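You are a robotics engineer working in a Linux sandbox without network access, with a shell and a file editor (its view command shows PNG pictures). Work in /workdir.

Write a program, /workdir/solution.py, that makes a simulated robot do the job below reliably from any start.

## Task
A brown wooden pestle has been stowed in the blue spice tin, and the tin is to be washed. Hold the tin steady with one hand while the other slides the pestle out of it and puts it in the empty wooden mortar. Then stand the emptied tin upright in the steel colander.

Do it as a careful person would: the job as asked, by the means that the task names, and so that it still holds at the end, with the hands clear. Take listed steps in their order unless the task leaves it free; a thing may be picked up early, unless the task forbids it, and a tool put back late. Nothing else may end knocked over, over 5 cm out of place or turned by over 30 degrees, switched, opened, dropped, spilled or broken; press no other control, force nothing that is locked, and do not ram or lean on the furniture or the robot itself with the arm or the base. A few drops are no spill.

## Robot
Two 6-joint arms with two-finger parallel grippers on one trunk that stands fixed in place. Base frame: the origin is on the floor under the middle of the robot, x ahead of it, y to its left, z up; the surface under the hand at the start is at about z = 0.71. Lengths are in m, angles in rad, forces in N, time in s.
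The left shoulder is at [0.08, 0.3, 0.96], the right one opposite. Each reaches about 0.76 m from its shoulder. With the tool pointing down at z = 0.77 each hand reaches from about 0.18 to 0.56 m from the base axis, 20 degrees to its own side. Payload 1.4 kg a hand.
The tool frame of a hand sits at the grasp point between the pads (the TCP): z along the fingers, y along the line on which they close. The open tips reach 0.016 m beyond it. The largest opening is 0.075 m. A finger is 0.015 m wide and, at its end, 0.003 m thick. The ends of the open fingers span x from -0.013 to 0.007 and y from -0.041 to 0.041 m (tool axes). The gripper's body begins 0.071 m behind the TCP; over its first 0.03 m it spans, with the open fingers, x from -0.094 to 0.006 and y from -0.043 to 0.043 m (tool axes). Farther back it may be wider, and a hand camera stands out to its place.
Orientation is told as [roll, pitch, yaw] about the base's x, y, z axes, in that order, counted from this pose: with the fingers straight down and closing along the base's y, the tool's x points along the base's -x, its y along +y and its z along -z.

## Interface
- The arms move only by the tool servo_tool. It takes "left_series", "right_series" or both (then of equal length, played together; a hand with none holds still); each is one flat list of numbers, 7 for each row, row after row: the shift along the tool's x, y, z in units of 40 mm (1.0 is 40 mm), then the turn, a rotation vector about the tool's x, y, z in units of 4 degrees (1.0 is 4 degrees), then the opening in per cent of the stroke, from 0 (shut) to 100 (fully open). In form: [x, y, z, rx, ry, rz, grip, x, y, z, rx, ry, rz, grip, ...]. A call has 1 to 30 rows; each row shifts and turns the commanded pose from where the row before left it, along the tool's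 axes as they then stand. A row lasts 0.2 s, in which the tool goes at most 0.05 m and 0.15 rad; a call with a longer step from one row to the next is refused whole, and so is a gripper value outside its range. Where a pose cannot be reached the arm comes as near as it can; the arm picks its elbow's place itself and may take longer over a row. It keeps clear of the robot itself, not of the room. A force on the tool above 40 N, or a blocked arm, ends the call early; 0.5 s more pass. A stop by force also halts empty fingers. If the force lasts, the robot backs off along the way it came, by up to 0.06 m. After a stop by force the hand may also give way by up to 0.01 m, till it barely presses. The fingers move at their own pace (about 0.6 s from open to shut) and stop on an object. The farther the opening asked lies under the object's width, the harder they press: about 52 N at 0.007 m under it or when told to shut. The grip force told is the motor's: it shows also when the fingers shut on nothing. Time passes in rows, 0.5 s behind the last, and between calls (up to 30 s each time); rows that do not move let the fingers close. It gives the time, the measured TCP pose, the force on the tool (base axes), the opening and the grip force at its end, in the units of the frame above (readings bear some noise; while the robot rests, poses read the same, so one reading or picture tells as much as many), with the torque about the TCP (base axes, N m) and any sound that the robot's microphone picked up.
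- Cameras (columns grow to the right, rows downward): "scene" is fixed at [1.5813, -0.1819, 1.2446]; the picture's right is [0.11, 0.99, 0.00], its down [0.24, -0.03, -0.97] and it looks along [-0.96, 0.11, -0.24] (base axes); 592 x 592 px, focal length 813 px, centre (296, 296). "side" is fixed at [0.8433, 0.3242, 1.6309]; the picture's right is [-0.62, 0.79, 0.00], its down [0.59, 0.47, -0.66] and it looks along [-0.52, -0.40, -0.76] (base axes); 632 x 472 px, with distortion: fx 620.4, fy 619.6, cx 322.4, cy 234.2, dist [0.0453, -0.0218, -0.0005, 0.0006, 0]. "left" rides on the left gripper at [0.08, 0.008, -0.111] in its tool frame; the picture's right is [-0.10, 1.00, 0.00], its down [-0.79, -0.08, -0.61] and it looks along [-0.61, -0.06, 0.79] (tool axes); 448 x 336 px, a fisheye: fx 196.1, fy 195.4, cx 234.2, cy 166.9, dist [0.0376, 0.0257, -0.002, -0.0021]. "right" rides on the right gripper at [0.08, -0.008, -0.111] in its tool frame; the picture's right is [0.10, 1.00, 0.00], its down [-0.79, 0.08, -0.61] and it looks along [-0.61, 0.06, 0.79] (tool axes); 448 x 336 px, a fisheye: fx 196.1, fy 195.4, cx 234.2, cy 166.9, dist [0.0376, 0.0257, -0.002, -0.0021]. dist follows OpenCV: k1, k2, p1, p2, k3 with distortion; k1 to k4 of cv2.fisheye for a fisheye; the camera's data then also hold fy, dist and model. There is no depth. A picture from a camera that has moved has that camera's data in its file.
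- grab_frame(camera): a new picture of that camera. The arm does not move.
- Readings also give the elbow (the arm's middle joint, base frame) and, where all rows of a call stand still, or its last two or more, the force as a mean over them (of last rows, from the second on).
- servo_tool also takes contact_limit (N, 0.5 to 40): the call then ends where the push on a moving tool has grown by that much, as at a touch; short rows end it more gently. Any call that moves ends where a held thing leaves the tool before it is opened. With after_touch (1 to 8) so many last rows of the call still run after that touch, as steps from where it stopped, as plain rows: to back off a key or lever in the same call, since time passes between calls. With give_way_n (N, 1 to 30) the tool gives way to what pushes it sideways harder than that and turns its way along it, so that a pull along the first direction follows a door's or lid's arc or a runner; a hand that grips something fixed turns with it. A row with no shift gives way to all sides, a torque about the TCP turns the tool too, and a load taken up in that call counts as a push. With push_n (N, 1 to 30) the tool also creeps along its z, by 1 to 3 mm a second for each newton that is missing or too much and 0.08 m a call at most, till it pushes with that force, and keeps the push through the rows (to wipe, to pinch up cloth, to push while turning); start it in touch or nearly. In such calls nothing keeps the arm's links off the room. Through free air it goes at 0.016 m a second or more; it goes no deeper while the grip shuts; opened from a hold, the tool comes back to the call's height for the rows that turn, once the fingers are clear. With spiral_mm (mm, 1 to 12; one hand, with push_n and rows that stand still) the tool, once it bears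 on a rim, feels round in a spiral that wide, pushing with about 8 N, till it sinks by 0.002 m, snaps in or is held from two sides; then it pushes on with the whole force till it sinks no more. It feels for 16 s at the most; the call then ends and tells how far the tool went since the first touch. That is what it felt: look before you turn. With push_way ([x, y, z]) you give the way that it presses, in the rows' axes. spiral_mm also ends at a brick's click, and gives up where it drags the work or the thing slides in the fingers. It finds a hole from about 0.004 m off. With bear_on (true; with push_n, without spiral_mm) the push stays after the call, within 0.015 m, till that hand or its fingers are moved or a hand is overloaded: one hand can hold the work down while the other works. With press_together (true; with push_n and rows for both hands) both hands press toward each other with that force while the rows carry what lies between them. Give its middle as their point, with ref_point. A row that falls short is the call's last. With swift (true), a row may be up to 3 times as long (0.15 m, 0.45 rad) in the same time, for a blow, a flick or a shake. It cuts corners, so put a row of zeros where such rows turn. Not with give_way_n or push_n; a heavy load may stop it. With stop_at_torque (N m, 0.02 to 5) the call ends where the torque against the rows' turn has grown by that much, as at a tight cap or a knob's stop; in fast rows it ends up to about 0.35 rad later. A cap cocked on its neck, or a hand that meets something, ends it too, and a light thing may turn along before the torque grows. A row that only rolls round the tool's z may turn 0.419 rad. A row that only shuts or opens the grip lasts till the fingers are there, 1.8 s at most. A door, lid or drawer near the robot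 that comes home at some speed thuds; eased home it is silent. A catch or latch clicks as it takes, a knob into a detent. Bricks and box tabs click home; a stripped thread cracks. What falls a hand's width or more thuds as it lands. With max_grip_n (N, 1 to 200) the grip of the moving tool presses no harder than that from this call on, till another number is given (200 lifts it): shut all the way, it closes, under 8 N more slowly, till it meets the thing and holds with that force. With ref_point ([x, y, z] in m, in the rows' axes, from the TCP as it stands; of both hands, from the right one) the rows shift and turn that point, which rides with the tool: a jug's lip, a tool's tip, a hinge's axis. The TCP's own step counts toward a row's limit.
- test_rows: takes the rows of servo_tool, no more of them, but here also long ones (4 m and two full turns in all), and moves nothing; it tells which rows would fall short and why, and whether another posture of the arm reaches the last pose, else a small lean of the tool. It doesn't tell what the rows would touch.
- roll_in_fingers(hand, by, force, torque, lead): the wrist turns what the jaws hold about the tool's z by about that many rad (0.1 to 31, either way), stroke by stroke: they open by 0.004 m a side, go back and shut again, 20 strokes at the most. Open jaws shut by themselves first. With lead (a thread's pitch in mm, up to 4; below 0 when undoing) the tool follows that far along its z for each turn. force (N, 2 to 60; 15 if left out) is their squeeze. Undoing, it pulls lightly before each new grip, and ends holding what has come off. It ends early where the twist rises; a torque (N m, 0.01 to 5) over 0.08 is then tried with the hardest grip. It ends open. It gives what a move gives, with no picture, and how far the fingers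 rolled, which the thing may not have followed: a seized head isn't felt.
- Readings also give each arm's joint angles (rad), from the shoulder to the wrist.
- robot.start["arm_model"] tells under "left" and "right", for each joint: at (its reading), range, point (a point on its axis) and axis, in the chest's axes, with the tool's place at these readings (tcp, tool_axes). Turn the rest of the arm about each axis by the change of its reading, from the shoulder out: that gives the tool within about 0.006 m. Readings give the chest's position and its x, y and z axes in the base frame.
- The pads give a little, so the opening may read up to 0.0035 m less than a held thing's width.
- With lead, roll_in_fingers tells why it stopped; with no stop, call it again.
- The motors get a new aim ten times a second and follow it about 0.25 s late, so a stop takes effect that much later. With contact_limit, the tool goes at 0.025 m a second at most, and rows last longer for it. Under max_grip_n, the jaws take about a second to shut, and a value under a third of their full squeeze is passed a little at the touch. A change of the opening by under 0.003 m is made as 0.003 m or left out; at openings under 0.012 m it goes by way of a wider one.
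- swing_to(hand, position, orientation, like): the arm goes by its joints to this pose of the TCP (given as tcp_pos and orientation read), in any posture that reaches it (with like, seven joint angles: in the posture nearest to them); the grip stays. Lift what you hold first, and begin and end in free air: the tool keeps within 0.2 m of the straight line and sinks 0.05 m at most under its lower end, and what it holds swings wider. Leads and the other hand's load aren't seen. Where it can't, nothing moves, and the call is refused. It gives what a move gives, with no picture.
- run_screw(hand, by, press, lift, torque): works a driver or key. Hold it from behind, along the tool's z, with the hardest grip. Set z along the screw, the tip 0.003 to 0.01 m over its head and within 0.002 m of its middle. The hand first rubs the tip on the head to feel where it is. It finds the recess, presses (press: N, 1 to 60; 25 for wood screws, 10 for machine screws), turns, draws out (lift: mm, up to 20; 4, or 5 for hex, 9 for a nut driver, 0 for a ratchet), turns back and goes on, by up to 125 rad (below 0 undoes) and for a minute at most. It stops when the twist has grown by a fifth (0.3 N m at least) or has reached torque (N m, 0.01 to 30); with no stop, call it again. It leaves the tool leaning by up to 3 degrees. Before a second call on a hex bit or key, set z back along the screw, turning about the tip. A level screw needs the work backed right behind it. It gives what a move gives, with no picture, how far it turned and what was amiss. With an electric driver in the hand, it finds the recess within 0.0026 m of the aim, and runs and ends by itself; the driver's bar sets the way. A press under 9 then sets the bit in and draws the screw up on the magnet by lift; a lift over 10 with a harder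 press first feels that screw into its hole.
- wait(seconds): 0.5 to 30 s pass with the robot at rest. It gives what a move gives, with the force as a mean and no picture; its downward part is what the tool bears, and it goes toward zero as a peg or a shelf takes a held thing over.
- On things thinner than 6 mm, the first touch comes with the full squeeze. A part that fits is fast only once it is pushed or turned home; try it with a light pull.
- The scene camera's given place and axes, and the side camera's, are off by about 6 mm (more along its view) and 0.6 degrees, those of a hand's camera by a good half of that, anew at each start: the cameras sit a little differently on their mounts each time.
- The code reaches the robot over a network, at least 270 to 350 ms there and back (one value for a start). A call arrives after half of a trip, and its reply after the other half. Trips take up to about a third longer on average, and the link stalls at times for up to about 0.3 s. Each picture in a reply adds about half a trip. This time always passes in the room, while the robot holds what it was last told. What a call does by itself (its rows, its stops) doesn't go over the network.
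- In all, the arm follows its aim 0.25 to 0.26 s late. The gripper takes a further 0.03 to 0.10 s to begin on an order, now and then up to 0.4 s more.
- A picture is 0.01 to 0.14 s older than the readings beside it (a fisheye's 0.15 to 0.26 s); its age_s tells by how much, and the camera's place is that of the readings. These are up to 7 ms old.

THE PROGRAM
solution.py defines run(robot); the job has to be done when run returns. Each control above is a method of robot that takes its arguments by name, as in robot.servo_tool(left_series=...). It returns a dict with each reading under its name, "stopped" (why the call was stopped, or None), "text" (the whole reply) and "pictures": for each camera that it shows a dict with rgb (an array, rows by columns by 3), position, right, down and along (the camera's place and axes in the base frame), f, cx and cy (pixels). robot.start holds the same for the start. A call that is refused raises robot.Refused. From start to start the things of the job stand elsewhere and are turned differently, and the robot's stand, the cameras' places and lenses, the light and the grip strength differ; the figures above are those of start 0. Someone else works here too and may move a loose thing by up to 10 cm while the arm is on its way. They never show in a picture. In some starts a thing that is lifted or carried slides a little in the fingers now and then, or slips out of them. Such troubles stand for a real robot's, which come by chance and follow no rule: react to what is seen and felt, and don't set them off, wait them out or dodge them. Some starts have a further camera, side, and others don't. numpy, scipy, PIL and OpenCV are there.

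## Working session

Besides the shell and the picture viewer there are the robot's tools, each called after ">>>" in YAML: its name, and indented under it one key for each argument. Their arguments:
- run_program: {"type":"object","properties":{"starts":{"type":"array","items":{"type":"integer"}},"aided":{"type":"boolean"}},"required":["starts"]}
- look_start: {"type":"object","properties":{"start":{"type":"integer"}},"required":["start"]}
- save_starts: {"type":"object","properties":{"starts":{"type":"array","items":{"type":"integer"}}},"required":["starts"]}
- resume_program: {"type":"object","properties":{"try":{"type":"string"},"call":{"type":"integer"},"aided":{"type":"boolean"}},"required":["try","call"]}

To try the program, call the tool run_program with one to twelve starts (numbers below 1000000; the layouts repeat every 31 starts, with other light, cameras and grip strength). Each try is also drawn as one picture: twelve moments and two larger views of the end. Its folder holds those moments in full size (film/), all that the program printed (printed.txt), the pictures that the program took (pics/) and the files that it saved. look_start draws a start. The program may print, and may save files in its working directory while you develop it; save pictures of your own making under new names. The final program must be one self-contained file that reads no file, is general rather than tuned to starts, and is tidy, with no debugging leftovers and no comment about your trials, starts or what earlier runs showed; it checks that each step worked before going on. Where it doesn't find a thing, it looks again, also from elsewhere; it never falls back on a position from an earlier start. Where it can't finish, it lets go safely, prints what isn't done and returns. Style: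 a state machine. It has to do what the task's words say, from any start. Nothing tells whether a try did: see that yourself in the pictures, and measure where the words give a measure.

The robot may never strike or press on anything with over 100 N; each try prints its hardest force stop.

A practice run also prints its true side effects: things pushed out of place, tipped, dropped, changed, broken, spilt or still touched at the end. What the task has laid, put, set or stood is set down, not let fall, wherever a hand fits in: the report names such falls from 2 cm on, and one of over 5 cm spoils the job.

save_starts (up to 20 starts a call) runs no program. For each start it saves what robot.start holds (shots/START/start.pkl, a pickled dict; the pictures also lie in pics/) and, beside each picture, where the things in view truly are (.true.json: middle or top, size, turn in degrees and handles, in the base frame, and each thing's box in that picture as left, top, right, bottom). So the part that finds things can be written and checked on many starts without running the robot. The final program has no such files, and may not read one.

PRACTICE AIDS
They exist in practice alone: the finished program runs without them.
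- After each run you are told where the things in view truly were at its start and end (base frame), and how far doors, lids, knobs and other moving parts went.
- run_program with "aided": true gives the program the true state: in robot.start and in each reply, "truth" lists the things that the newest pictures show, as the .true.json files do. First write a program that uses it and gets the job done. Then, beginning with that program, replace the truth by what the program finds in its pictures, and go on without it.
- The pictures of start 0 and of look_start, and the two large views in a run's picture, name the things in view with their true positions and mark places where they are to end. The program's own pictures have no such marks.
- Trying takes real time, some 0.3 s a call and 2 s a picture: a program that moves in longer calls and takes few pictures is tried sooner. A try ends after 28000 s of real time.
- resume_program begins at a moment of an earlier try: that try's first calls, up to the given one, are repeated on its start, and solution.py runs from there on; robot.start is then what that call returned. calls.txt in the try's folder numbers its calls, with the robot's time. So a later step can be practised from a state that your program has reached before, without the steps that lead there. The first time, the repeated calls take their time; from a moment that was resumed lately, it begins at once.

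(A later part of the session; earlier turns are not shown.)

```bash
cd /workdir; wc -l src/* dev/*; cat src/a_geom.py src/b_see.py
```

```text
    100 src/a_geom.py
    390 src/b_see.py
     70 src/c_arm.py
    118 src/d_hand.py
     95 src/e_world.py
    197 src/f_plan.py
    169 src/g_job.py
      2 dev/b.sh
     24 dev/base.py
      2 dev/build.sh
     31 dev/cam.py
     16 dev/cls.py
     36 dev/feas.py
     37 dev/feas2.py
     15 dev/fing.py
     15 dev/fing2.py
     54 dev/hook.py
     12 dev/lag.py
     13 dev/lag2.py
      8 dev/lag3.py
     20 dev/lib.py
   9777 dev/m1.png
   5910 dev/m2.png
     15 dev/mont.py
     11 dev/plan0.py
     14 dev/plan1.py
     33 dev/replay.py
     19 dev/spy.py
      9 dev/sub.py
     30 dev/surv0.py
     16 dev/t1.py
     55 dev/x1.py
     19 dev/x2.py
     13 dev/x3.py
  17345 total
from functools import cache

import cv2
import numpy as np
from scipy.spatial.distance import cdist
from scipy.spatial.transform import Rotation

TABLE = 0.71
UP = np.array([0.0, 0.0, 1.0])
OPEN = 0.075
HANDS = ("left", "right")


# ---------------------------------------------------------------- geometry

def unit(v):
    return v / (np.linalg.norm(v, axis=-1, keepdims=True) + 1e-12)


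def ramp(x, zero, one):
    return np.clip((x - zero) / (one - zero), 0.0, 1.0)


def turn(vector):
    return Rotation.from_rotvec(vector).as_matrix()


def turn_of(matrix):
    return Rotation.from_matrix(matrix).as_rotvec()


def heading(v):
    return np.degrees(np.arctan2(v[1], v[0]))


def level(azimuth):
    return np.array([np.cos(np.radians(azimuth)), np.sin(np.radians(azimuth)), 0.0])


def pointing(azimuth, pitch):
    """Tool axes with the fingers along an azimuth, pitched down, closing level (degrees)."""
    z = level(azimuth) * np.cos(np.radians(pitch)) - UP * np.sin(np.radians(pitch))
    y = level(azimuth + 90)
    return np.column_stack([np.cross(y, z), y, z])


def along(corners, step):
    """Evenly spaced points on a polyline."""
    corners = np.asarray(corners, float)
    way = np.r_[0, np.cumsum(np.linalg.norm(np.diff(corners, axis=0), axis=1))]
    at = np.linspace(0, way[-1], max(2, int(way[-1] / step) + 1))
    return np.column_stack([np.interp(at, way, c) for c in corners.T])


def ring(radius, height, start=0.0, end=2 * np.pi, count=72):
    a = np.linspace(start, end, count, endpoint=False) + (end - start) / count / 2
    return np.column_stack([radius * np.cos(a), radius * np.sin(a), np.full(count, height)])


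class Pose:
    """A place p and axes R in the base frame."""

    def __init__(self, p, R=np.eye(3)):
        self.p, self.R = np.array(p, float), np.array(R, float)

    def out(self, local):
        return self.p + np.asarray(local) @ self.R.T

    def into(self, points):
        return (np.asarray(points) - self.p) @ self.R

    def then(self, other):
        return Pose(self.out(other.p), self.R @ other.R)

    def inverse(self):
        return Pose(-self.p @ self.R, self.R.T)

    def shifted(self, shift):
        return Pose(self.p + shift, self.R)

    def toward(self, other, part):
        return Pose(self.p + part * (other.p - self.p), turn(part * turn_of(other.R @ self.R.T)) @ self.R)

    @property
    def axis(self):
        return self.R[:, 2]

    @property
    def tilt(self):
        return np.degrees(np.arccos(np.clip(self.R[2, 2], -1, 1)))


class Body(Pose):
    """A pose to be fitted, with how far it may lie from its first guess (m and degrees)."""

    def __init__(self, pose, shift, angle):
        super().__init__(pose.p, pose.R)
        self.guess = Pose(pose.p, pose.R)
        self.spread = np.r_[np.broadcast_to(shift, 3), np.radians(np.broadcast_to(angle, 3))] + 1e-5
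        self.doubt = self.spread.copy()


# ---------------------------------------------------------------- colours
# A colour is (log brightness, log red/green, log blue/green).

def colours(rgb):
    logs = np.log(rgb + 8.0)
    return np.log(rgb.mean(-1) + 8.0), logs[..., 0] - logs[..., 1], logs[..., 2] - logs[..., 1]


def blue(c):
    return ramp(c[2], 0.03, 0.18) * ramp(c[1] + c[2], 0.08, 0.24) * ramp(c[1], 0.5, 0.35)


def brown(c):
    return ramp(c[1], 0.42, 0.60) * ramp(c[2], -0.15, -0.35)


def grey(c):
    return ramp(abs(c[1] - 0.04), 0.26, 0.14) * ramp(abs(c[2] + 0.02), 0.30, 0.16)


def blue_edge(inner, outer):
    return blue(inner) * ramp(inner[2] - outer[2] + 0.5 * np.minimum(inner[1] - outer[1], 0.2), 0.04, 0.2)


def brown_edge(inner, outer):
    return ramp(inner[1], 0.35, 0.55) * ramp(inner[1] - outer[1], 0.04, 0.22)


def hollow_edge(inner, outer):
    return ramp(inner[1], 0.25, 0.42) * ramp(outer[0] - inner[0], 0.08, 0.35)


def steel_edge(inner, outer):
    warmer = (outer[1] - outer[2]) - (inner[1] - inner[2])
    return grey(inner) * np.maximum(ramp(abs(warmer), 0.12, 0.45), 0.5 * ramp(inner[0] - outer[0], 0.2, 0.6))


def finger_edge(inner, outer):
    warmer = (outer[1] - outer[2]) - (inner[1] - inner[2])
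    return grey(inner) * ramp(inner[0], 5.0, 4.7) * np.maximum(ramp(warmer, 0.1, 0.4), ramp(outer[0] - inner[0], 0.2, 0.6))


# ---------------------------------------------------------------- things
# Things are turned about their own z, with the foot at the origin. For an eye in these axes, outlines() gives
# curves as (points, a point on the inner side, edge test) and patches() gives (points, colour, weight).
# `wall` is the middle line (radius, height) of the solid part, which reaches `thick` to both sides of it.

def silhouette(profile, eye, step):
    points = np.vstack([ring(r, h) for r, h in profile])
    ahead = unit(points.mean(0) - eye)
    across = unit(np.cross(ahead, [0.3, 0.2, 0.93]))
    rays = points - eye
    flat = np.column_stack([rays @ across, rays @ np.cross(ahead, across)]) / np.maximum(rays @ ahead, 1e-3)[:, None]
    hull = cv2.convexHull((1000 * flat).astype(np.float32), returnPoints=False).ravel()
    return along(points[np.r_[hull, hull[0]]], step)


class Thing:
    """Something that stands on the table, sits in a vessel or is carried."""

    def __init__(self):
        self.resting = self.vessel = self.holder = self.in_hand = None
        self.loose = 0.0, 0.0  # how far (m, degrees) it may have shifted and turned between two looks
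        self.hidden = -1.0  # the part below this height is out of sight
        self.seen = 0.0  # the share of its outline that the last look confirmed

    @property
    def carried(self):
        return self.in_hand is not None

    @property
    def pose(self):
        return self.holder.pose.then(self.in_hand) if self.carried else self.resting

    @pose.setter
    def pose(self, pose):
        self.resting = Pose(pose.p, pose.R)
        if self.carried:
            self.in_hand = self.holder.pose.inverse().then(pose)

    def stand(self, pose, vessel=None, loose=0.003):
        """Notes that the thing rests, on the table or in a vessel."""
        self.in_hand, self.vessel, self.pose = None, vessel, pose
        self.loose = ((0.006, 0.006, 0.002), 4.0) if vessel else ((loose, loose, 0.0), 0.0)

    def lift(self):
        """Notes that the thing goes with the hand that holds it from now on."""
        self.in_hand = self.holder.pose.inverse().then(self.pose)
        self.loose = 0.008, 4.0

    def covers(self, pose):
        """Up to what height this vessel hides a thing at that pose; below 0 if the thing is not in it."""
        foot, axis = self.pose.into(pose.p), pose.axis @ self.pose.R
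        if np.hypot(foot[0], foot[1]) < self.radius and -0.01 < foot[2] < self.height + 0.01 and axis[2] > 0.3:
            return (self.height - foot[2]) / axis[2] + 0.012
        return -1.0

    def balls(self):
        return np.vstack([np.column_stack([ring(self.radius, h, count=10), np.full(10, 0.003)])
                          for h in np.linspace(0, self.height, 8)])

    def hand_for(self, foot, azimuth, lean=np.zeros(3)):
        """The carrying hand's pose that has the foot there, the hand heading along the azimuth, and the top
        leaning toward the level vector `lean` by that vector's length (degrees)."""
        tool = self.in_hand.inverse()
        spin = turn(UP * np.radians(azimuth + 90 - heading(tool.R[:, 1])))
        return Pose(foot, turn(np.radians(np.cross(UP, lean))) @ spin).then(tool)

    def gap(self, balls):
        """The least distance between these balls and the thing."""
        local = self.pose.into(balls[:, :3])
        flat = np.column_stack([np.hypot(local[:, 0], local[:, 1]), local[:, 2]])[:, None] - self.wall[:-1]
        edges = np.diff(self.wall, axis=0)
        part = np.clip((flat * edges).sum(-1) / (edges ** 2).sum(-1), 0, 1)
        return (np.linalg.norm(flat - part[..., None] * edges, axis=-1).min(1) - balls[:, 3]).min() - self.thick


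class Tin(Thing):
    name, radius, height, label = "tin", 0.036, 0.16, 0.14
    opening, squeeze = OPEN, 20
    wall, thick = np.array([(0, 0), (radius, 0), (radius, height)]), 0.0

    def outlines(self, eye):
        facing = np.arctan2(eye[1], eye[0])
        half = np.arccos(min(0.99, self.radius / np.hypot(eye[0], eye[1])))
        middle = np.array([0, 0, self.label / 2])
        curves = []
        for a in (facing - half, facing + half):
            x, y = self.radius * np.cos(a), self.radius * np.sin(a)
            curves.append((along([(x, y, 0.008), (x, y, self.label - 0.005)], 0.004), middle, blue_edge))
        for h in (0.003, self.label):
            arc = ring(self.radius, h, facing - 0.85 * half, facing + 0.85 * half, 18)
            curves.append((arc, arc * [1, 1, 0] + middle, blue_edge))
        return curves

    def patches(self, eye):
        facing = np.arctan2(eye[1], eye[0])
        front = np.vstack([ring(self.radius, h, facing - 1.0, facing + 1.0, 4) for h in np.linspace(0.015, 0.125, 6)])
        return [(front, blue, 1.0), (silhouette([(0.055, -0.02), (0.055, 0.16)], eye, 0.025), blue, -0.8)]


class Pestle(Thing):
    name, radius, height = "pestle", 0.020, 0.224
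    opening, squeeze = 0.065, 200
    profile = [(0.009, 0.0), (0.017, 0.007), (0.0215, 0.02), (0.022, 0.1), (0.0203, 0.218), (0.014, 0.224)]
    wall, thick = np.array([(0, 0.02), (0, height - 0.02)]), 0.022

    def outlines(self, eye):
        points = silhouette(self.profile, eye, 0.004)
        return [(points, points * [0, 0, 0.9] + [0, 0, 0.011], brown_edge)]

    def patches(self, eye):
        inside = silhouette([(0.008, 0.012), (0.008, self.height - 0.012)], eye, 0.02)
        return [(inside, brown, 1.0), (silhouette([(0.038, -0.012), (0.036, self.height + 0.012)], eye, 0.02), brown, -1.0)]


class Mortar(Thing):
    name, radius, height, mouth, floor = "mortar", 0.078, 0.103, 0.061, 0.027
    profile = [(0.052, 0.0), (0.061, 0.012), (0.068, 0.035), (0.073, 0.065), (0.077, 0.092), (0.074, 0.100)]
    wall, thick = np.array([(0, 0.018), (0.05, 0.018), (0.062, 0.045), (0.069, 0.094)]), 0.009

    def outlines(self, eye):
        curves = [(silhouette(self.profile, eye, 0.008), np.array([0, 0, 0.05]), brown_edge)]
        if eye[2] > self.height + 0.2 * np.hypot(eye[0], eye[1]):
            curves.append((ring(self.mouth, 0.101, count=48), np.array([0, 0, 0.101]), hollow_edge))
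        return curves

    def patches(self, eye):
        inside = np.vstack([silhouette([(0.04, 0.01), (0.066, 0.092)], eye, 0.02), ring(0.03, 0.06, count=6)])
        return [(inside, brown, 1.0), (silhouette([(0.075, -0.015), (0.1, 0.115)], eye, 0.025), brown, -0.8)]


class Colander(Thing):
    """Its wall has a brim as wide as the handles, whichever way they point."""
    name, radius, height, floor = "colander", 0.118, 0.120, 0.022
    wall, thick = np.array([(0, 0.022), (0.055, 0.022), (0.09, 0.05), (0.108, 0.085), (0.116, 0.119), (0.147, 0.122)]), 0.003

    def outlines(self, eye):
        return [(ring(self.radius, self.height), np.array([0, 0, self.height]), steel_edge)]

    def patches(self, eye):
        inside = np.vstack([ring(0.1, self.height, count=24), ring(0.05, self.height, count=8)])
        return [(inside, grey, 1.0), (ring(0.14, self.height, count=32), grey, -1.0)]


class Fingers:
    """The edges of a hand's open fingers that its own camera sees, in the tool's axes."""
    hidden = -1.0
    inner = [(-0.001, 0.0375, 0.0145), (-0.007, 0.0375, 0.012), (-0.021, 0.0375, -0.004), (-0.039, 0.0385, -0.024)]
    outer = [(0.005, 0.0413, 0.012), (0.005, 0.0442, -0.005), (0.005, 0.0532, -0.030), (0.005, 0.0592, -0.045)]

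    def outlines(self, eye):
        return [(along(np.multiply(edge, [1, side, 1]), 0.003), np.array([0.005, side * 0.040, -0.03]), finger_edge)
                for edge in (self.inner, self.outer) for side in (-1, 1)]


# ---------------------------------------------------------------- pictures

class View:
    """A picture whose camera rides at `mount` on `body`."""

    def __init__(self, picture, body, mount):
        self.lens, self.body, self.mount = picture, body, mount
        self.screen, self.maps = None, {}
        self.rgb = cv2.GaussianBlur(picture["rgb"].astype(np.float32), (0, 0), 0.6)
        self.soft = cv2.GaussianBlur(self.rgb, (0, 0), 1.2)
        self.focal = picture["f"]

    @property
    def camera(self):
        return self.body.then(self.mount)

    def project(self, points):
        lens, q = self.lens, self.camera.into(points)
        k = lens.get("dist")
        if lens.get("model") == "fisheye":
            r = np.hypot(q[..., 0], q[..., 1]) + 1e-12
            a = np.minimum(np.arctan2(r, q[..., 2]), 1.6)
            scale = a * (1 + a ** 2 * np.polyval(k[::-1], a ** 2)) / r
            x, y = q[..., 0] * scale, q[..., 1] * scale
        else:
            x, y = (np.clip(q[..., i] / np.maximum(q[..., 2], 1e-3), -1.5, 1.5) for i in (0, 1))
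            if k is not None:
                rr = x * x + y * y
                scale = 1 + rr * (k[0] + rr * (k[1] + rr * k[4]))
                x, y = (x * scale + 2 * k[2] * x * y + k[3] * (rr + 2 * x * x),
                        y * scale + 2 * k[3] * x * y + k[2] * (rr + 2 * y * y))
        return np.stack([self.focal * x + lens["cx"], lens.get("fy", self.focal) * y + lens["cy"]], -1)

    def sample(self, image, pixels):
        flat = pixels.reshape(-1, pixels.shape[-2], 2).astype(np.float32)
        values = cv2.remap(image, flat[..., 0], flat[..., 1], cv2.INTER_LINEAR, borderMode=cv2.BORDER_REPLICATE)
        return values.reshape(pixels.shape[:-1] + image.shape[2:])

    def map(self, colour):
        if colour not in self.maps:
            self.maps[colour] = colour(colours(self.soft)).astype(np.float32)
        return self.maps[colour]

    def shows(self, points, pixels):
        """Which points lie in the picture and are not hidden by the robot."""
        rows, columns = self.rgb.shape[:2]
        seen = (pixels > 3).all(-1) & (pixels < [columns - 4, rows - 4]).all(-1)
        if self.lens.get("model") == "fisheye":
            seen &= np.hypot(pixels[..., 0] - self.lens["cx"], pixels[..., 1] - self.lens["cy"]) < 1.12 * self.focal
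        if self.screen is not None:
            far = np.linalg.norm(points - self.camera.p, axis=-1)
            spot = np.clip(pixels.astype(int), 0, [columns - 1, rows - 1])
            seen &= far < self.screen[spot[..., 1], spot[..., 0]]
        return seen

    def hide_behind(self, balls):
        """Notes for each pixel how far off the nearest of these balls is."""
        self.screen = np.full(self.rgb.shape[:2], 9.0, np.float32)
        far = np.linalg.norm(balls[:, :3] - self.camera.p, axis=1)
        pixels = self.project(balls[:, :3])
        ahead = self.camera.into(balls[:, :3])[:, 2] > 0.02
        for i in np.argsort(-far):
            if ahead[i]:
                size = int(self.focal * balls[i, 3] / far[i]) + 3
                cv2.circle(self.screen, tuple(int(v) for v in pixels[i]), size, float(far[i]) - 0.05, -1)


class Sighting:
    """The outline of one shape, at one body, in one view."""

    def __init__(self, view, shape, body):
        self.view, self.shape, self.body = view, shape, body
        self.offset = np.zeros(2)
        self.support, self.count = 0.0, 0

    def trace(self):
        """The visible outline as it is expected: own points, pixels, outward normals and edge tests."""
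        view, parts = self.view, []
        for points, inner, test in self.shape.outlines(self.body.into(view.camera.p)):
            world = self.body.out(points)
            pixels = view.project(world)
            normals = unit(np.gradient(pixels, axis=0))[:, ::-1] * [1, -1]
            inward = view.project(self.body.out(points + 0.1 * (inner - points))) - pixels
            normals *= -np.sign((normals * inward).sum(1, keepdims=True))
            keep = view.shows(world, pixels + self.offset) & (points[:, 2] > self.shape.hidden)
            if keep.any():
                parts.append((points[keep], pixels[keep] + self.offset, normals[keep], test))
        return parts

    def slide(self, reach):
        """Slides the outline over the picture by up to `reach` pixels to where it fits best."""
        steps = np.arange(-int(reach / 2), int(reach / 2) + 1) * 2.0
        shifts = np.stack(np.meshgrid(steps, steps), -1).reshape(-1, 1, 2)
        score = np.zeros(len(shifts))
        for _, pixels, normals, test in self.trace():
            inner, outer = (colours(self.view.sample(self.view.soft, pixels + shifts + d * normals)) for d in (-2.5, 2.5))
            score += test(inner, outer).sum(1)
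        score *= 1 - 0.15 * (shifts[:, 0] ** 2).sum(1) / reach ** 2
        self.offset = shifts[score.argmax(), 0] if score.max() > 0 else np.zeros(2)

    def measure(self, reach):
        """Finds, across each point of the outline, the best edge within `reach` pixels."""
        way = np.arange(-reach - 3.5, reach + 3.6, 0.5)
        found = []
        for points, pixels, normals, test in self.trace():
            rgb = self.view.sample(self.view.rgb, pixels[:, None] + way[:, None] * normals[:, None])
            last = len(way) - 7

            def at(shift):
                return rgb[:, 7 + shift:last + shift]

            change = at(2) + at(1) - at(-1) - at(-2)
            slope = np.sqrt(((change - 0.6 * change.mean(-1, keepdims=True)) ** 2).sum(-1))
            fit = test(colours((at(-3) + at(-5)) / 2), colours((at(3) + at(5)) / 2))
            peak = np.zeros_like(fit)
            peak[:, 1:-1] = (slope[:, 1:-1] >= slope[:, :-2]) & (slope[:, 1:-1] > slope[:, 2:])
            fit = fit * peak * slope / (slope + 12)
            best = np.clip((fit * (1 - 0.4 * (way[7:last] / reach) ** 2)).argmax(1), 1, last - 9)
            each = np.arange(len(best))
            a, b, c = (slope[each, best + d] for d in (-1, 0, 1))
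            across = way[7 + best] + 0.5 * np.clip((a - c) / np.minimum(2 * (a - 2 * b + c), -1e-6), -0.5, 0.5)
            found.append((points, pixels + across[:, None] * normals, normals, ramp(fit[each, best], 0.1, 0.5)))
        self.offset = np.zeros(2)
        self.count = sum(len(part[0]) for part in found)
        if found:
            self.points, self.edges, self.normals, self.weights = map(np.concatenate, zip(*found))

    def misses(self, shift=0.0):
        """How many pixels the outline lies beside the edges found."""
        return ((self.view.project(self.body.out(self.points) + shift) - self.edges) * self.normals).sum(1)


def adjust(sightings, tolerance):
    """Moves the bodies of things and cameras so that the outlines meet their edges. Returns their covariance."""
    bodies = list({id(b): b for s in sightings for b in (s.body, s.view.body)}.values())
    slot = {id(b): np.arange(6 * i, 6 * i + 6) for i, b in enumerate(bodies)}
    firmness = np.concatenate([b.spread for b in bodies]) ** -2.0
    for _ in range(4):
        normal = np.diag(firmness)
        pull = -firmness * np.concatenate([np.r_[b.p - b.guess.p, turn_of(b.R @ b.guess.R.T)] for b in bodies])
        for s in sightings:
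            if not s.count:
                continue
            miss = s.misses()
            slope = np.column_stack([s.misses(d) - miss for d in 1e-5 * np.eye(3)]) / 1e-5
            world = s.body.out(s.points)
            rows = np.hstack([slope, np.cross(world - s.body.p, slope), -slope, -np.cross(world - s.view.body.p, slope)])
            weight = s.weights / (1 + (miss / tolerance) ** 2) ** 2 / max(1.5, tolerance) ** 2
            both = np.r_[slot[id(s.body)], slot[id(s.view.body)]]
            normal[np.ix_(both, both)] += rows.T @ (weight[:, None] * rows)
            pull[both] -= rows.T @ (weight * miss)
        step = np.linalg.solve(normal, pull)
        for b in bodies:
            b.p, b.R = b.p + step[slot[id(b)][:3]], turn(step[slot[id(b)][3:]]) @ b.R
    doubt = np.sqrt(np.diag(np.linalg.inv(normal)))
    for b in bodies:
        b.doubt = doubt[slot[id(b)]]


def fit(sightings, slack):
    """Fits the sightings together; `slack` is how far (m) an outline may lie from where it is expected."""
    for s in sightings:
        view = s.view
        distance = np.linalg.norm(s.body.p - view.camera.p)
        s.slide(np.clip(view.focal * (slack / distance + 1.5 * view.body.spread[3:].max()), 4, 44))
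    for reach, tolerances in ((6, (40, 15, 6)), (6, (3,)), (4, (2,)), (3, (1.5,))):
        for s in sightings:
            s.measure(reach)
        for tolerance in tolerances:
            adjust(sightings, tolerance)
    for s in sightings:
        s.support = (s.weights * (abs(s.misses()) < 1.5)).sum() if s.count else 0.0


def search(views, shape, spots, R=np.eye(3)):
    """How well the views show the shape's colours with its foot at each of the spots and its axes as R."""
    total, shown = np.zeros(len(spots)), np.zeros(len(spots))
    cells = np.floor(spots[:, :2] / 0.12) @ [1, 1000]
    for view in views:
        for cell in np.unique(cells):
            here = cells == cell
            score, share = 0.0, 1.0
            for points, colour, weight in shape.patches((view.camera.p - spots[here].mean(0)) @ R):
                world = spots[here, None] + points[points[:, 2] > shape.hidden] @ R.T
                pixels = view.project(world)
                seen = view.shows(world, pixels)
                values = view.sample(view.map(colour), pixels)
                score = score + weight * (values * seen).sum(1) / np.maximum(seen.sum(1), 1)
                share = np.minimum(share, seen.mean(1))
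            total[here] += score * share
            shown[here] += share
    return total / (shown + 0.5)
```

```bash
cd /workdir; cat src/c_arm.py src/d_hand.py src/e_world.py
```

```text
# ---------------------------------------------------------------- the robot's shape

def balls_on(corners, radius):
    points = along(corners, 0.7 * radius)
    return np.column_stack([points, np.full(len(points), radius)])


@cache
def hand_balls(width):
    """Balls (x, y, z, r) that fill a hand, in the tool's axes."""
    parts = []
    for z, back in zip((0.013, 0.005, -0.005, -0.017, -0.030, -0.043, -0.056),
                       (-0.007, -0.012, -0.019, -0.029, -0.040, -0.058, -0.085)):
        r = np.interp(z, [-0.056, -0.005, 0.013], [0.012, 0.005, 0.003])
        for side in (-1, 1):
            parts.append(balls_on([(0.006 - r, side * (width / 2 + r), z), (back, side * (width / 2 + r), z)], r))
    for x in np.linspace(-0.085, -0.003, 6):
        parts.append(balls_on([(x, -0.036, -0.072), (x, 0.036, -0.072)], 0.012))
    parts += [balls_on([(-0.044, 0, -0.1), (-0.044, 0, -0.18)], 0.031), balls_on([(-0.1, 0, -0.16), (-0.1, 0, -0.17)], 0.036),
              balls_on([(-0.014, 0, -0.118), (0.08, 0, -0.118)], 0.008), balls_on([(0.088, -0.007, -0.119), (0.088, 0.007, -0.119)], 0.016)]
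    return np.vstack(parts)


def placed(balls, pose):
    return np.column_stack([pose.out(balls[:, :3]), balls[:, 3]])


def apart(these, those):
    return (cdist(these[:, :3], those[:, :3]) - these[:, 3:] - those[:, 3]).min()


class Chain:
    """The joints of one arm."""

    def __init__(self, model, chest):
        used = [i for i, axis in enumerate(model["axis"]) if np.any(axis)]
        self.used = used
        self.rest = np.array(model["at"])[used]
        self.limits = np.array(model["range"])[used]
        self.points = chest.out(np.array(model["point"])[used])
        self.axes = unit(np.array(model["axis"])[used] @ chest.R.T)
        self.tool = chest.then(Pose(model["tcp"], Rotation.from_matrix(np.transpose(model["tool_axes"])).as_matrix()))

    def forward(self, angles):
        """The tool's pose and each joint's point and axis."""
        moved, points, axes = Pose(np.zeros(3)), [], []
        for R, point, axis in zip(turn(self.axes * (angles - self.rest)[:, None]), self.points, self.axes):
            points.append(moved.out(point))
            axes.append(moved.R @ axis)
            moved = moved.then(Pose(point - R @ point, R))
        return moved.then(self.tool), np.array(points), np.array(axes)

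    def solve(self, goal, angles=None, margin=1.0):
        """Joint angles that reach the goal with the elbow bent and clear of the joints' ends, or None."""
        angles = self.rest.copy() if angles is None else angles.copy()
        for _ in range(25):
            tool, points, axes = self.forward(angles)
            miss = np.r_[goal.p - tool.p, 0.2 * turn_of(goal.R @ tool.R.T)]
            if np.linalg.norm(miss) < 1e-4:
                span = np.linalg.norm(points[3] - points[1]) / np.linalg.norm(np.diff(points[1:4], axis=0), axis=1).sum()
                return angles if span < 1 - 0.02 * margin else None
            slope = np.vstack([np.cross(axes, tool.p - points).T, 0.2 * axes.T])
            step = np.linalg.solve(slope.T @ slope + 1e-4 * np.eye(len(angles)), slope.T @ miss)
            angles = np.clip(angles + step / max(1.0, 2 * abs(step).max()), self.limits[:, 0] + 0.1 * margin, self.limits[:, 1] - 0.1 * margin)
        return None

    def balls(self, angles):
        return balls_on(self.forward(angles)[1][1:5], 0.04)


# ---------------------------------------------------------------- moving

class Trouble(Exception):
    """A step did not work."""


def row(step, opening):
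    return [*(step.p / 0.04), *(np.degrees(turn_of(step.R)) / 4), 100 * opening / OPEN]


def span(a, b):
    """How far two poses lie apart (m), a turn counting as a way."""
    return max(np.linalg.norm(b.p - a.p), 0.28 * np.linalg.norm(turn_of(b.R @ a.R.T)))


class Hand:
    """One arm: what it reads, where it truly is, and how it is moved."""
    PLAY = np.array([0.004, 0.012, 0.0045, 0.0045, 0.005, 0.0045])  # how far friction lets a joint trail its aim

    def __init__(self, robot, name):
        self.robot, self.name = robot, name
        chest = Pose(robot.start["chest position"], np.transpose(robot.start["chest axes"]))
        self.chain = Chain(robot.start["arm_model"][name], chest)
        side = 1 if name == "left" else -1
        self.park = Pose(chest.out([0.30, side * 0.32, 0.09]), pointing(-side * 15, 65))
        self.error = Pose(np.zeros(3))  # the true pose against the read one, as last seen
        self.seen_at = None
        self.trail = np.zeros(6)
        self.opening = OPEN
        self.holds = self.mount = None
        self.read(robot.start)

    def read(self, reply):
        name = self.name
        axes = Rotation.from_euler("xyz", reply[name + "_orientation"]).as_matrix() @ np.diag([-1.0, 1.0, -1.0])
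        self.reading = Pose(reply[name + "_tcp_pos"], axes)
        self.angles = np.array(reply[name + "_joint angles"])[self.chain.used]
        self.width = reply[name + "_grip_width"]
        self.shape = hand_balls(self.width)

    def true(self, reading):
        return Pose(reading.p + self.error.p, self.error.R @ reading.R)

    @property
    def pose(self):
        return self.true(self.reading)

    @pose.setter
    def pose(self, seen):
        self.error = Pose(seen.p - self.reading.p, seen.R @ self.reading.R.T)
        self.seen_at = self.angles

    def body(self):
        """The pose for a fit: the more the joints have turned since the last look, the less sure it is."""
        change = 1.0 if self.seen_at is None else min(1.0, 2 * abs(self.angles - self.seen_at).max())
        return Body(self.pose, 0.002 + 0.005 * change, 0.5 + 1.5 * change)

    def outward(self, point):
        """The heading from the shoulder to the point."""
        return heading(point - self.chain.points[0])

    def solve(self, pose, near=None, margin=1.0):
        return self.chain.solve(Pose(pose.p - self.error.p, self.error.R.T @ pose.R), near, margin)

    def balls(self, angles=None):
        pose = self.pose if angles is None else self.true(self.chain.forward(angles)[0])
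        return np.vstack([self.chain.balls(self.angles if angles is None else angles), placed(self.shape, pose)])

    def send(self, rows, **options):
        reply = self.robot.servo_tool(**{self.name + "_series": [float(v) for r in rows for v in r]}, **options)
        self.read(reply)
        return reply["stopped"] or next((text for key, text in reply.items() if "out of reach" in key), None)

    def grip(self, opening, **options):
        self.opening = opening
        self.send([row(Pose(np.zeros(3)), opening)] * 3, **options)

    def line(self, goals, pace):
        """Joint angles along straight lines through the goals, `pace` (m) apart."""
        path, last = [self.angles], self.pose
        for goal in goals:
            count = int(span(last, goal) / pace) + 1
            for i in range(count):
                path.append(self.solve(last.toward(goal, (i + 1) / count), path[-1], margin=0.0))
                if path[-1] is None:
                    raise Trouble(f"the {self.name} hand cannot reach {np.round(goal.p, 2)}")
            last = goal
        return path[1:]

    def sweep(self, postures, pace):
        """Joint angles that turn evenly from posture to posture, the tool going about `pace` (m) at a time."""
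        path = [self.angles]
        for angles in postures:
            fine = [self.chain.forward(a)[0] for a in np.linspace(path[-1], angles, 6)]
            count = int(5 * max(span(a, b) for a, b in zip(fine, fine[1:])) / pace) + 1
            path += list(np.linspace(path[-1], angles, count + 1)[1:])
        return path[1:]

    def follow(self, path, **options):
        """Runs along the joint angles, leading each joint by as much as it trails. Returns why it stopped, or None."""
        moved, trail, rows = self.angles, self.trail, []
        aim = self.chain.forward(moved + trail)[0]
        for angles, after in zip(path, [*path[1:], path[-1]]):
            going = abs(after - moved) > 0.003
            trail = np.where(going, np.sign(after - moved) * self.PLAY, trail)
            moved = np.where(going, angles, moved)
            last, aim = aim, self.chain.forward(moved + trail)[0]
            poses = [last.toward(aim, part) for part in np.linspace(0, 1, int(span(last, aim) / 0.04) + 2)]
            rows += [row(a.inverse().then(b), self.opening) for a, b in zip(poses, poses[1:])]
        stopped = None
        while rows and not stopped:
            stopped, rows = self.send(rows[:30], **options), rows[30:]
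        self.trail = trail * (not stopped)
        if not stopped and span(self.reading, self.chain.forward(path[-1])[0]) > 0.035:
            return "it did not get there"
        return stopped


# ---------------------------------------------------------------- the scene

def camera_pose(picture):
    axes = np.column_stack([picture["right"], picture["down"], picture["along"]])
    return Pose(picture["position"], Rotation.from_matrix(axes).as_matrix())


def grid(middle, reach, step=0.01):
    x, y = np.meshgrid(*(np.arange(-int(r / step), int(r / step) + 1) * step for r in np.broadcast_to(reach, 2)))
    return middle + np.column_stack([x.ravel(), y.ravel(), np.zeros(x.size)])


class Scene:
    """Where the things and the hands are, as the cameras show it."""
    WHOLE_TABLE = grid(np.array([0.57, 0.0, TABLE]), (0.33, 0.6))

    def __init__(self, robot, hands):
        self.robot, self.hands = robot, hands
        self.tin, self.pestle, self.mortar, self.colander = self.things = Tin(), Pestle(), Mortar(), Colander()
        pictures = robot.start["pictures"]
        self.fixed = {name: Body(camera_pose(pictures[name]), 0.006, 0.5) for name in pictures if name not in HANDS}
        for hand in hands:
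            self.learn_mount(hand, pictures[hand.name])

    @staticmethod
    def learn_mount(hand, picture):
        """Finds where the hand's camera sits from where it sees the open fingers."""
        origin = Pose(np.zeros(3))
        hand.mount = Body(hand.reading.inverse().then(camera_pose(picture)), 0.003, 0.4)
        fit([Sighting(View(picture, hand.mount, origin), Fingers(), Body(origin, 0, 0))], 0.006)

    def views(self, hands):
        """New pictures from the fixed cameras and from those of these hands."""
        cameras = [(name, body, Pose(np.zeros(3))) for name, body in self.fixed.items()]
        cameras += [(hand.name, hand.body(), hand.mount) for hand in hands]
        robot = np.vstack([hand.balls() for hand in self.hands])
        views = {}
        for name, body, mount in cameras:
            views[name] = View(self.robot.grab_frame(camera=name)["pictures"][name], body, mount)
            views[name].hide_behind(robot)
        return views

    def refine(self, views):
        """Fits the things and the hands to the views."""
        sightings = {}
        for thing in self.things:
            if thing.pose:
                thing.hidden = max(each.covers(thing.pose) for each in self.things if each.radius > thing.radius) if thing.radius < 0.1 else -1.0
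                body = Body(thing.pose, *thing.loose)
                sightings[thing] = [Sighting(view, thing, body) for view in views.values()]
        fit(sum(sightings.values(), []), 0.015)
        for hand in self.hands:
            if hand.name in views:
                hand.pose = views[hand.name].body
        for thing, its in sightings.items():
            thing.pose = its[0].body
            thing.seen = sum(s.support for s in its) / (sum(s.count for s in its) + 20)

    def track(self, thing, views):
        """Follows a standing thing that has been shifted, with whatever is in it."""
        spots = grid(thing.pose.p, 0.13)
        scores = search(views.values(), thing, spots)
        shift = spots[scores.argmax()] - thing.pose.p
        near = np.linalg.norm(spots - thing.pose.p, axis=1) < 0.012
        if scores.max() > max(0.25, scores[near].max() + 0.08):
            for each in self.things:
                if thing in (each, each.vessel):
                    each.pose = each.pose.shifted(shift)

    def look(self, *hands):
        views = self.views(hands)
        for thing in (self.tin, self.mortar, self.colander):
            if not (thing.holder or thing.vessel) and thing.pose.tilt < 10:
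                self.track(thing, views)
        self.refine(views)

    def survey(self):
        """Looks for the vessels all over the table. Returns the names of those that are not found."""
        views = self.views(self.hands)
        for thing in (self.tin, self.mortar, self.colander):
            scores = search(views.values(), thing, self.WHOLE_TABLE)
            thing.stand(Pose(self.WHOLE_TABLE[scores.argmax()]), loose=0.03)
        self.pestle.stand(self.tin.pose.shifted(0.004 * UP), self.tin)
        self.refine(views)
        self.fixed = {name: Body(body, 0.0005, 0.03) for name, body in self.fixed.items()}
        for thing in (self.tin, self.mortar, self.colander):
            thing.stand(thing.pose)
        return [thing.name for thing in self.things if thing.seen < 0.15]

    def room(self, balls, ignoring=()):
        """The least distance between these balls and the table or a thing that is not carried."""
        gaps = [thing.gap(balls) for thing in self.things if thing.pose and not thing.carried and thing not in ignoring]
        return min((balls[:, 2] - balls[:, 3]).min() - TABLE, *gaps)
```

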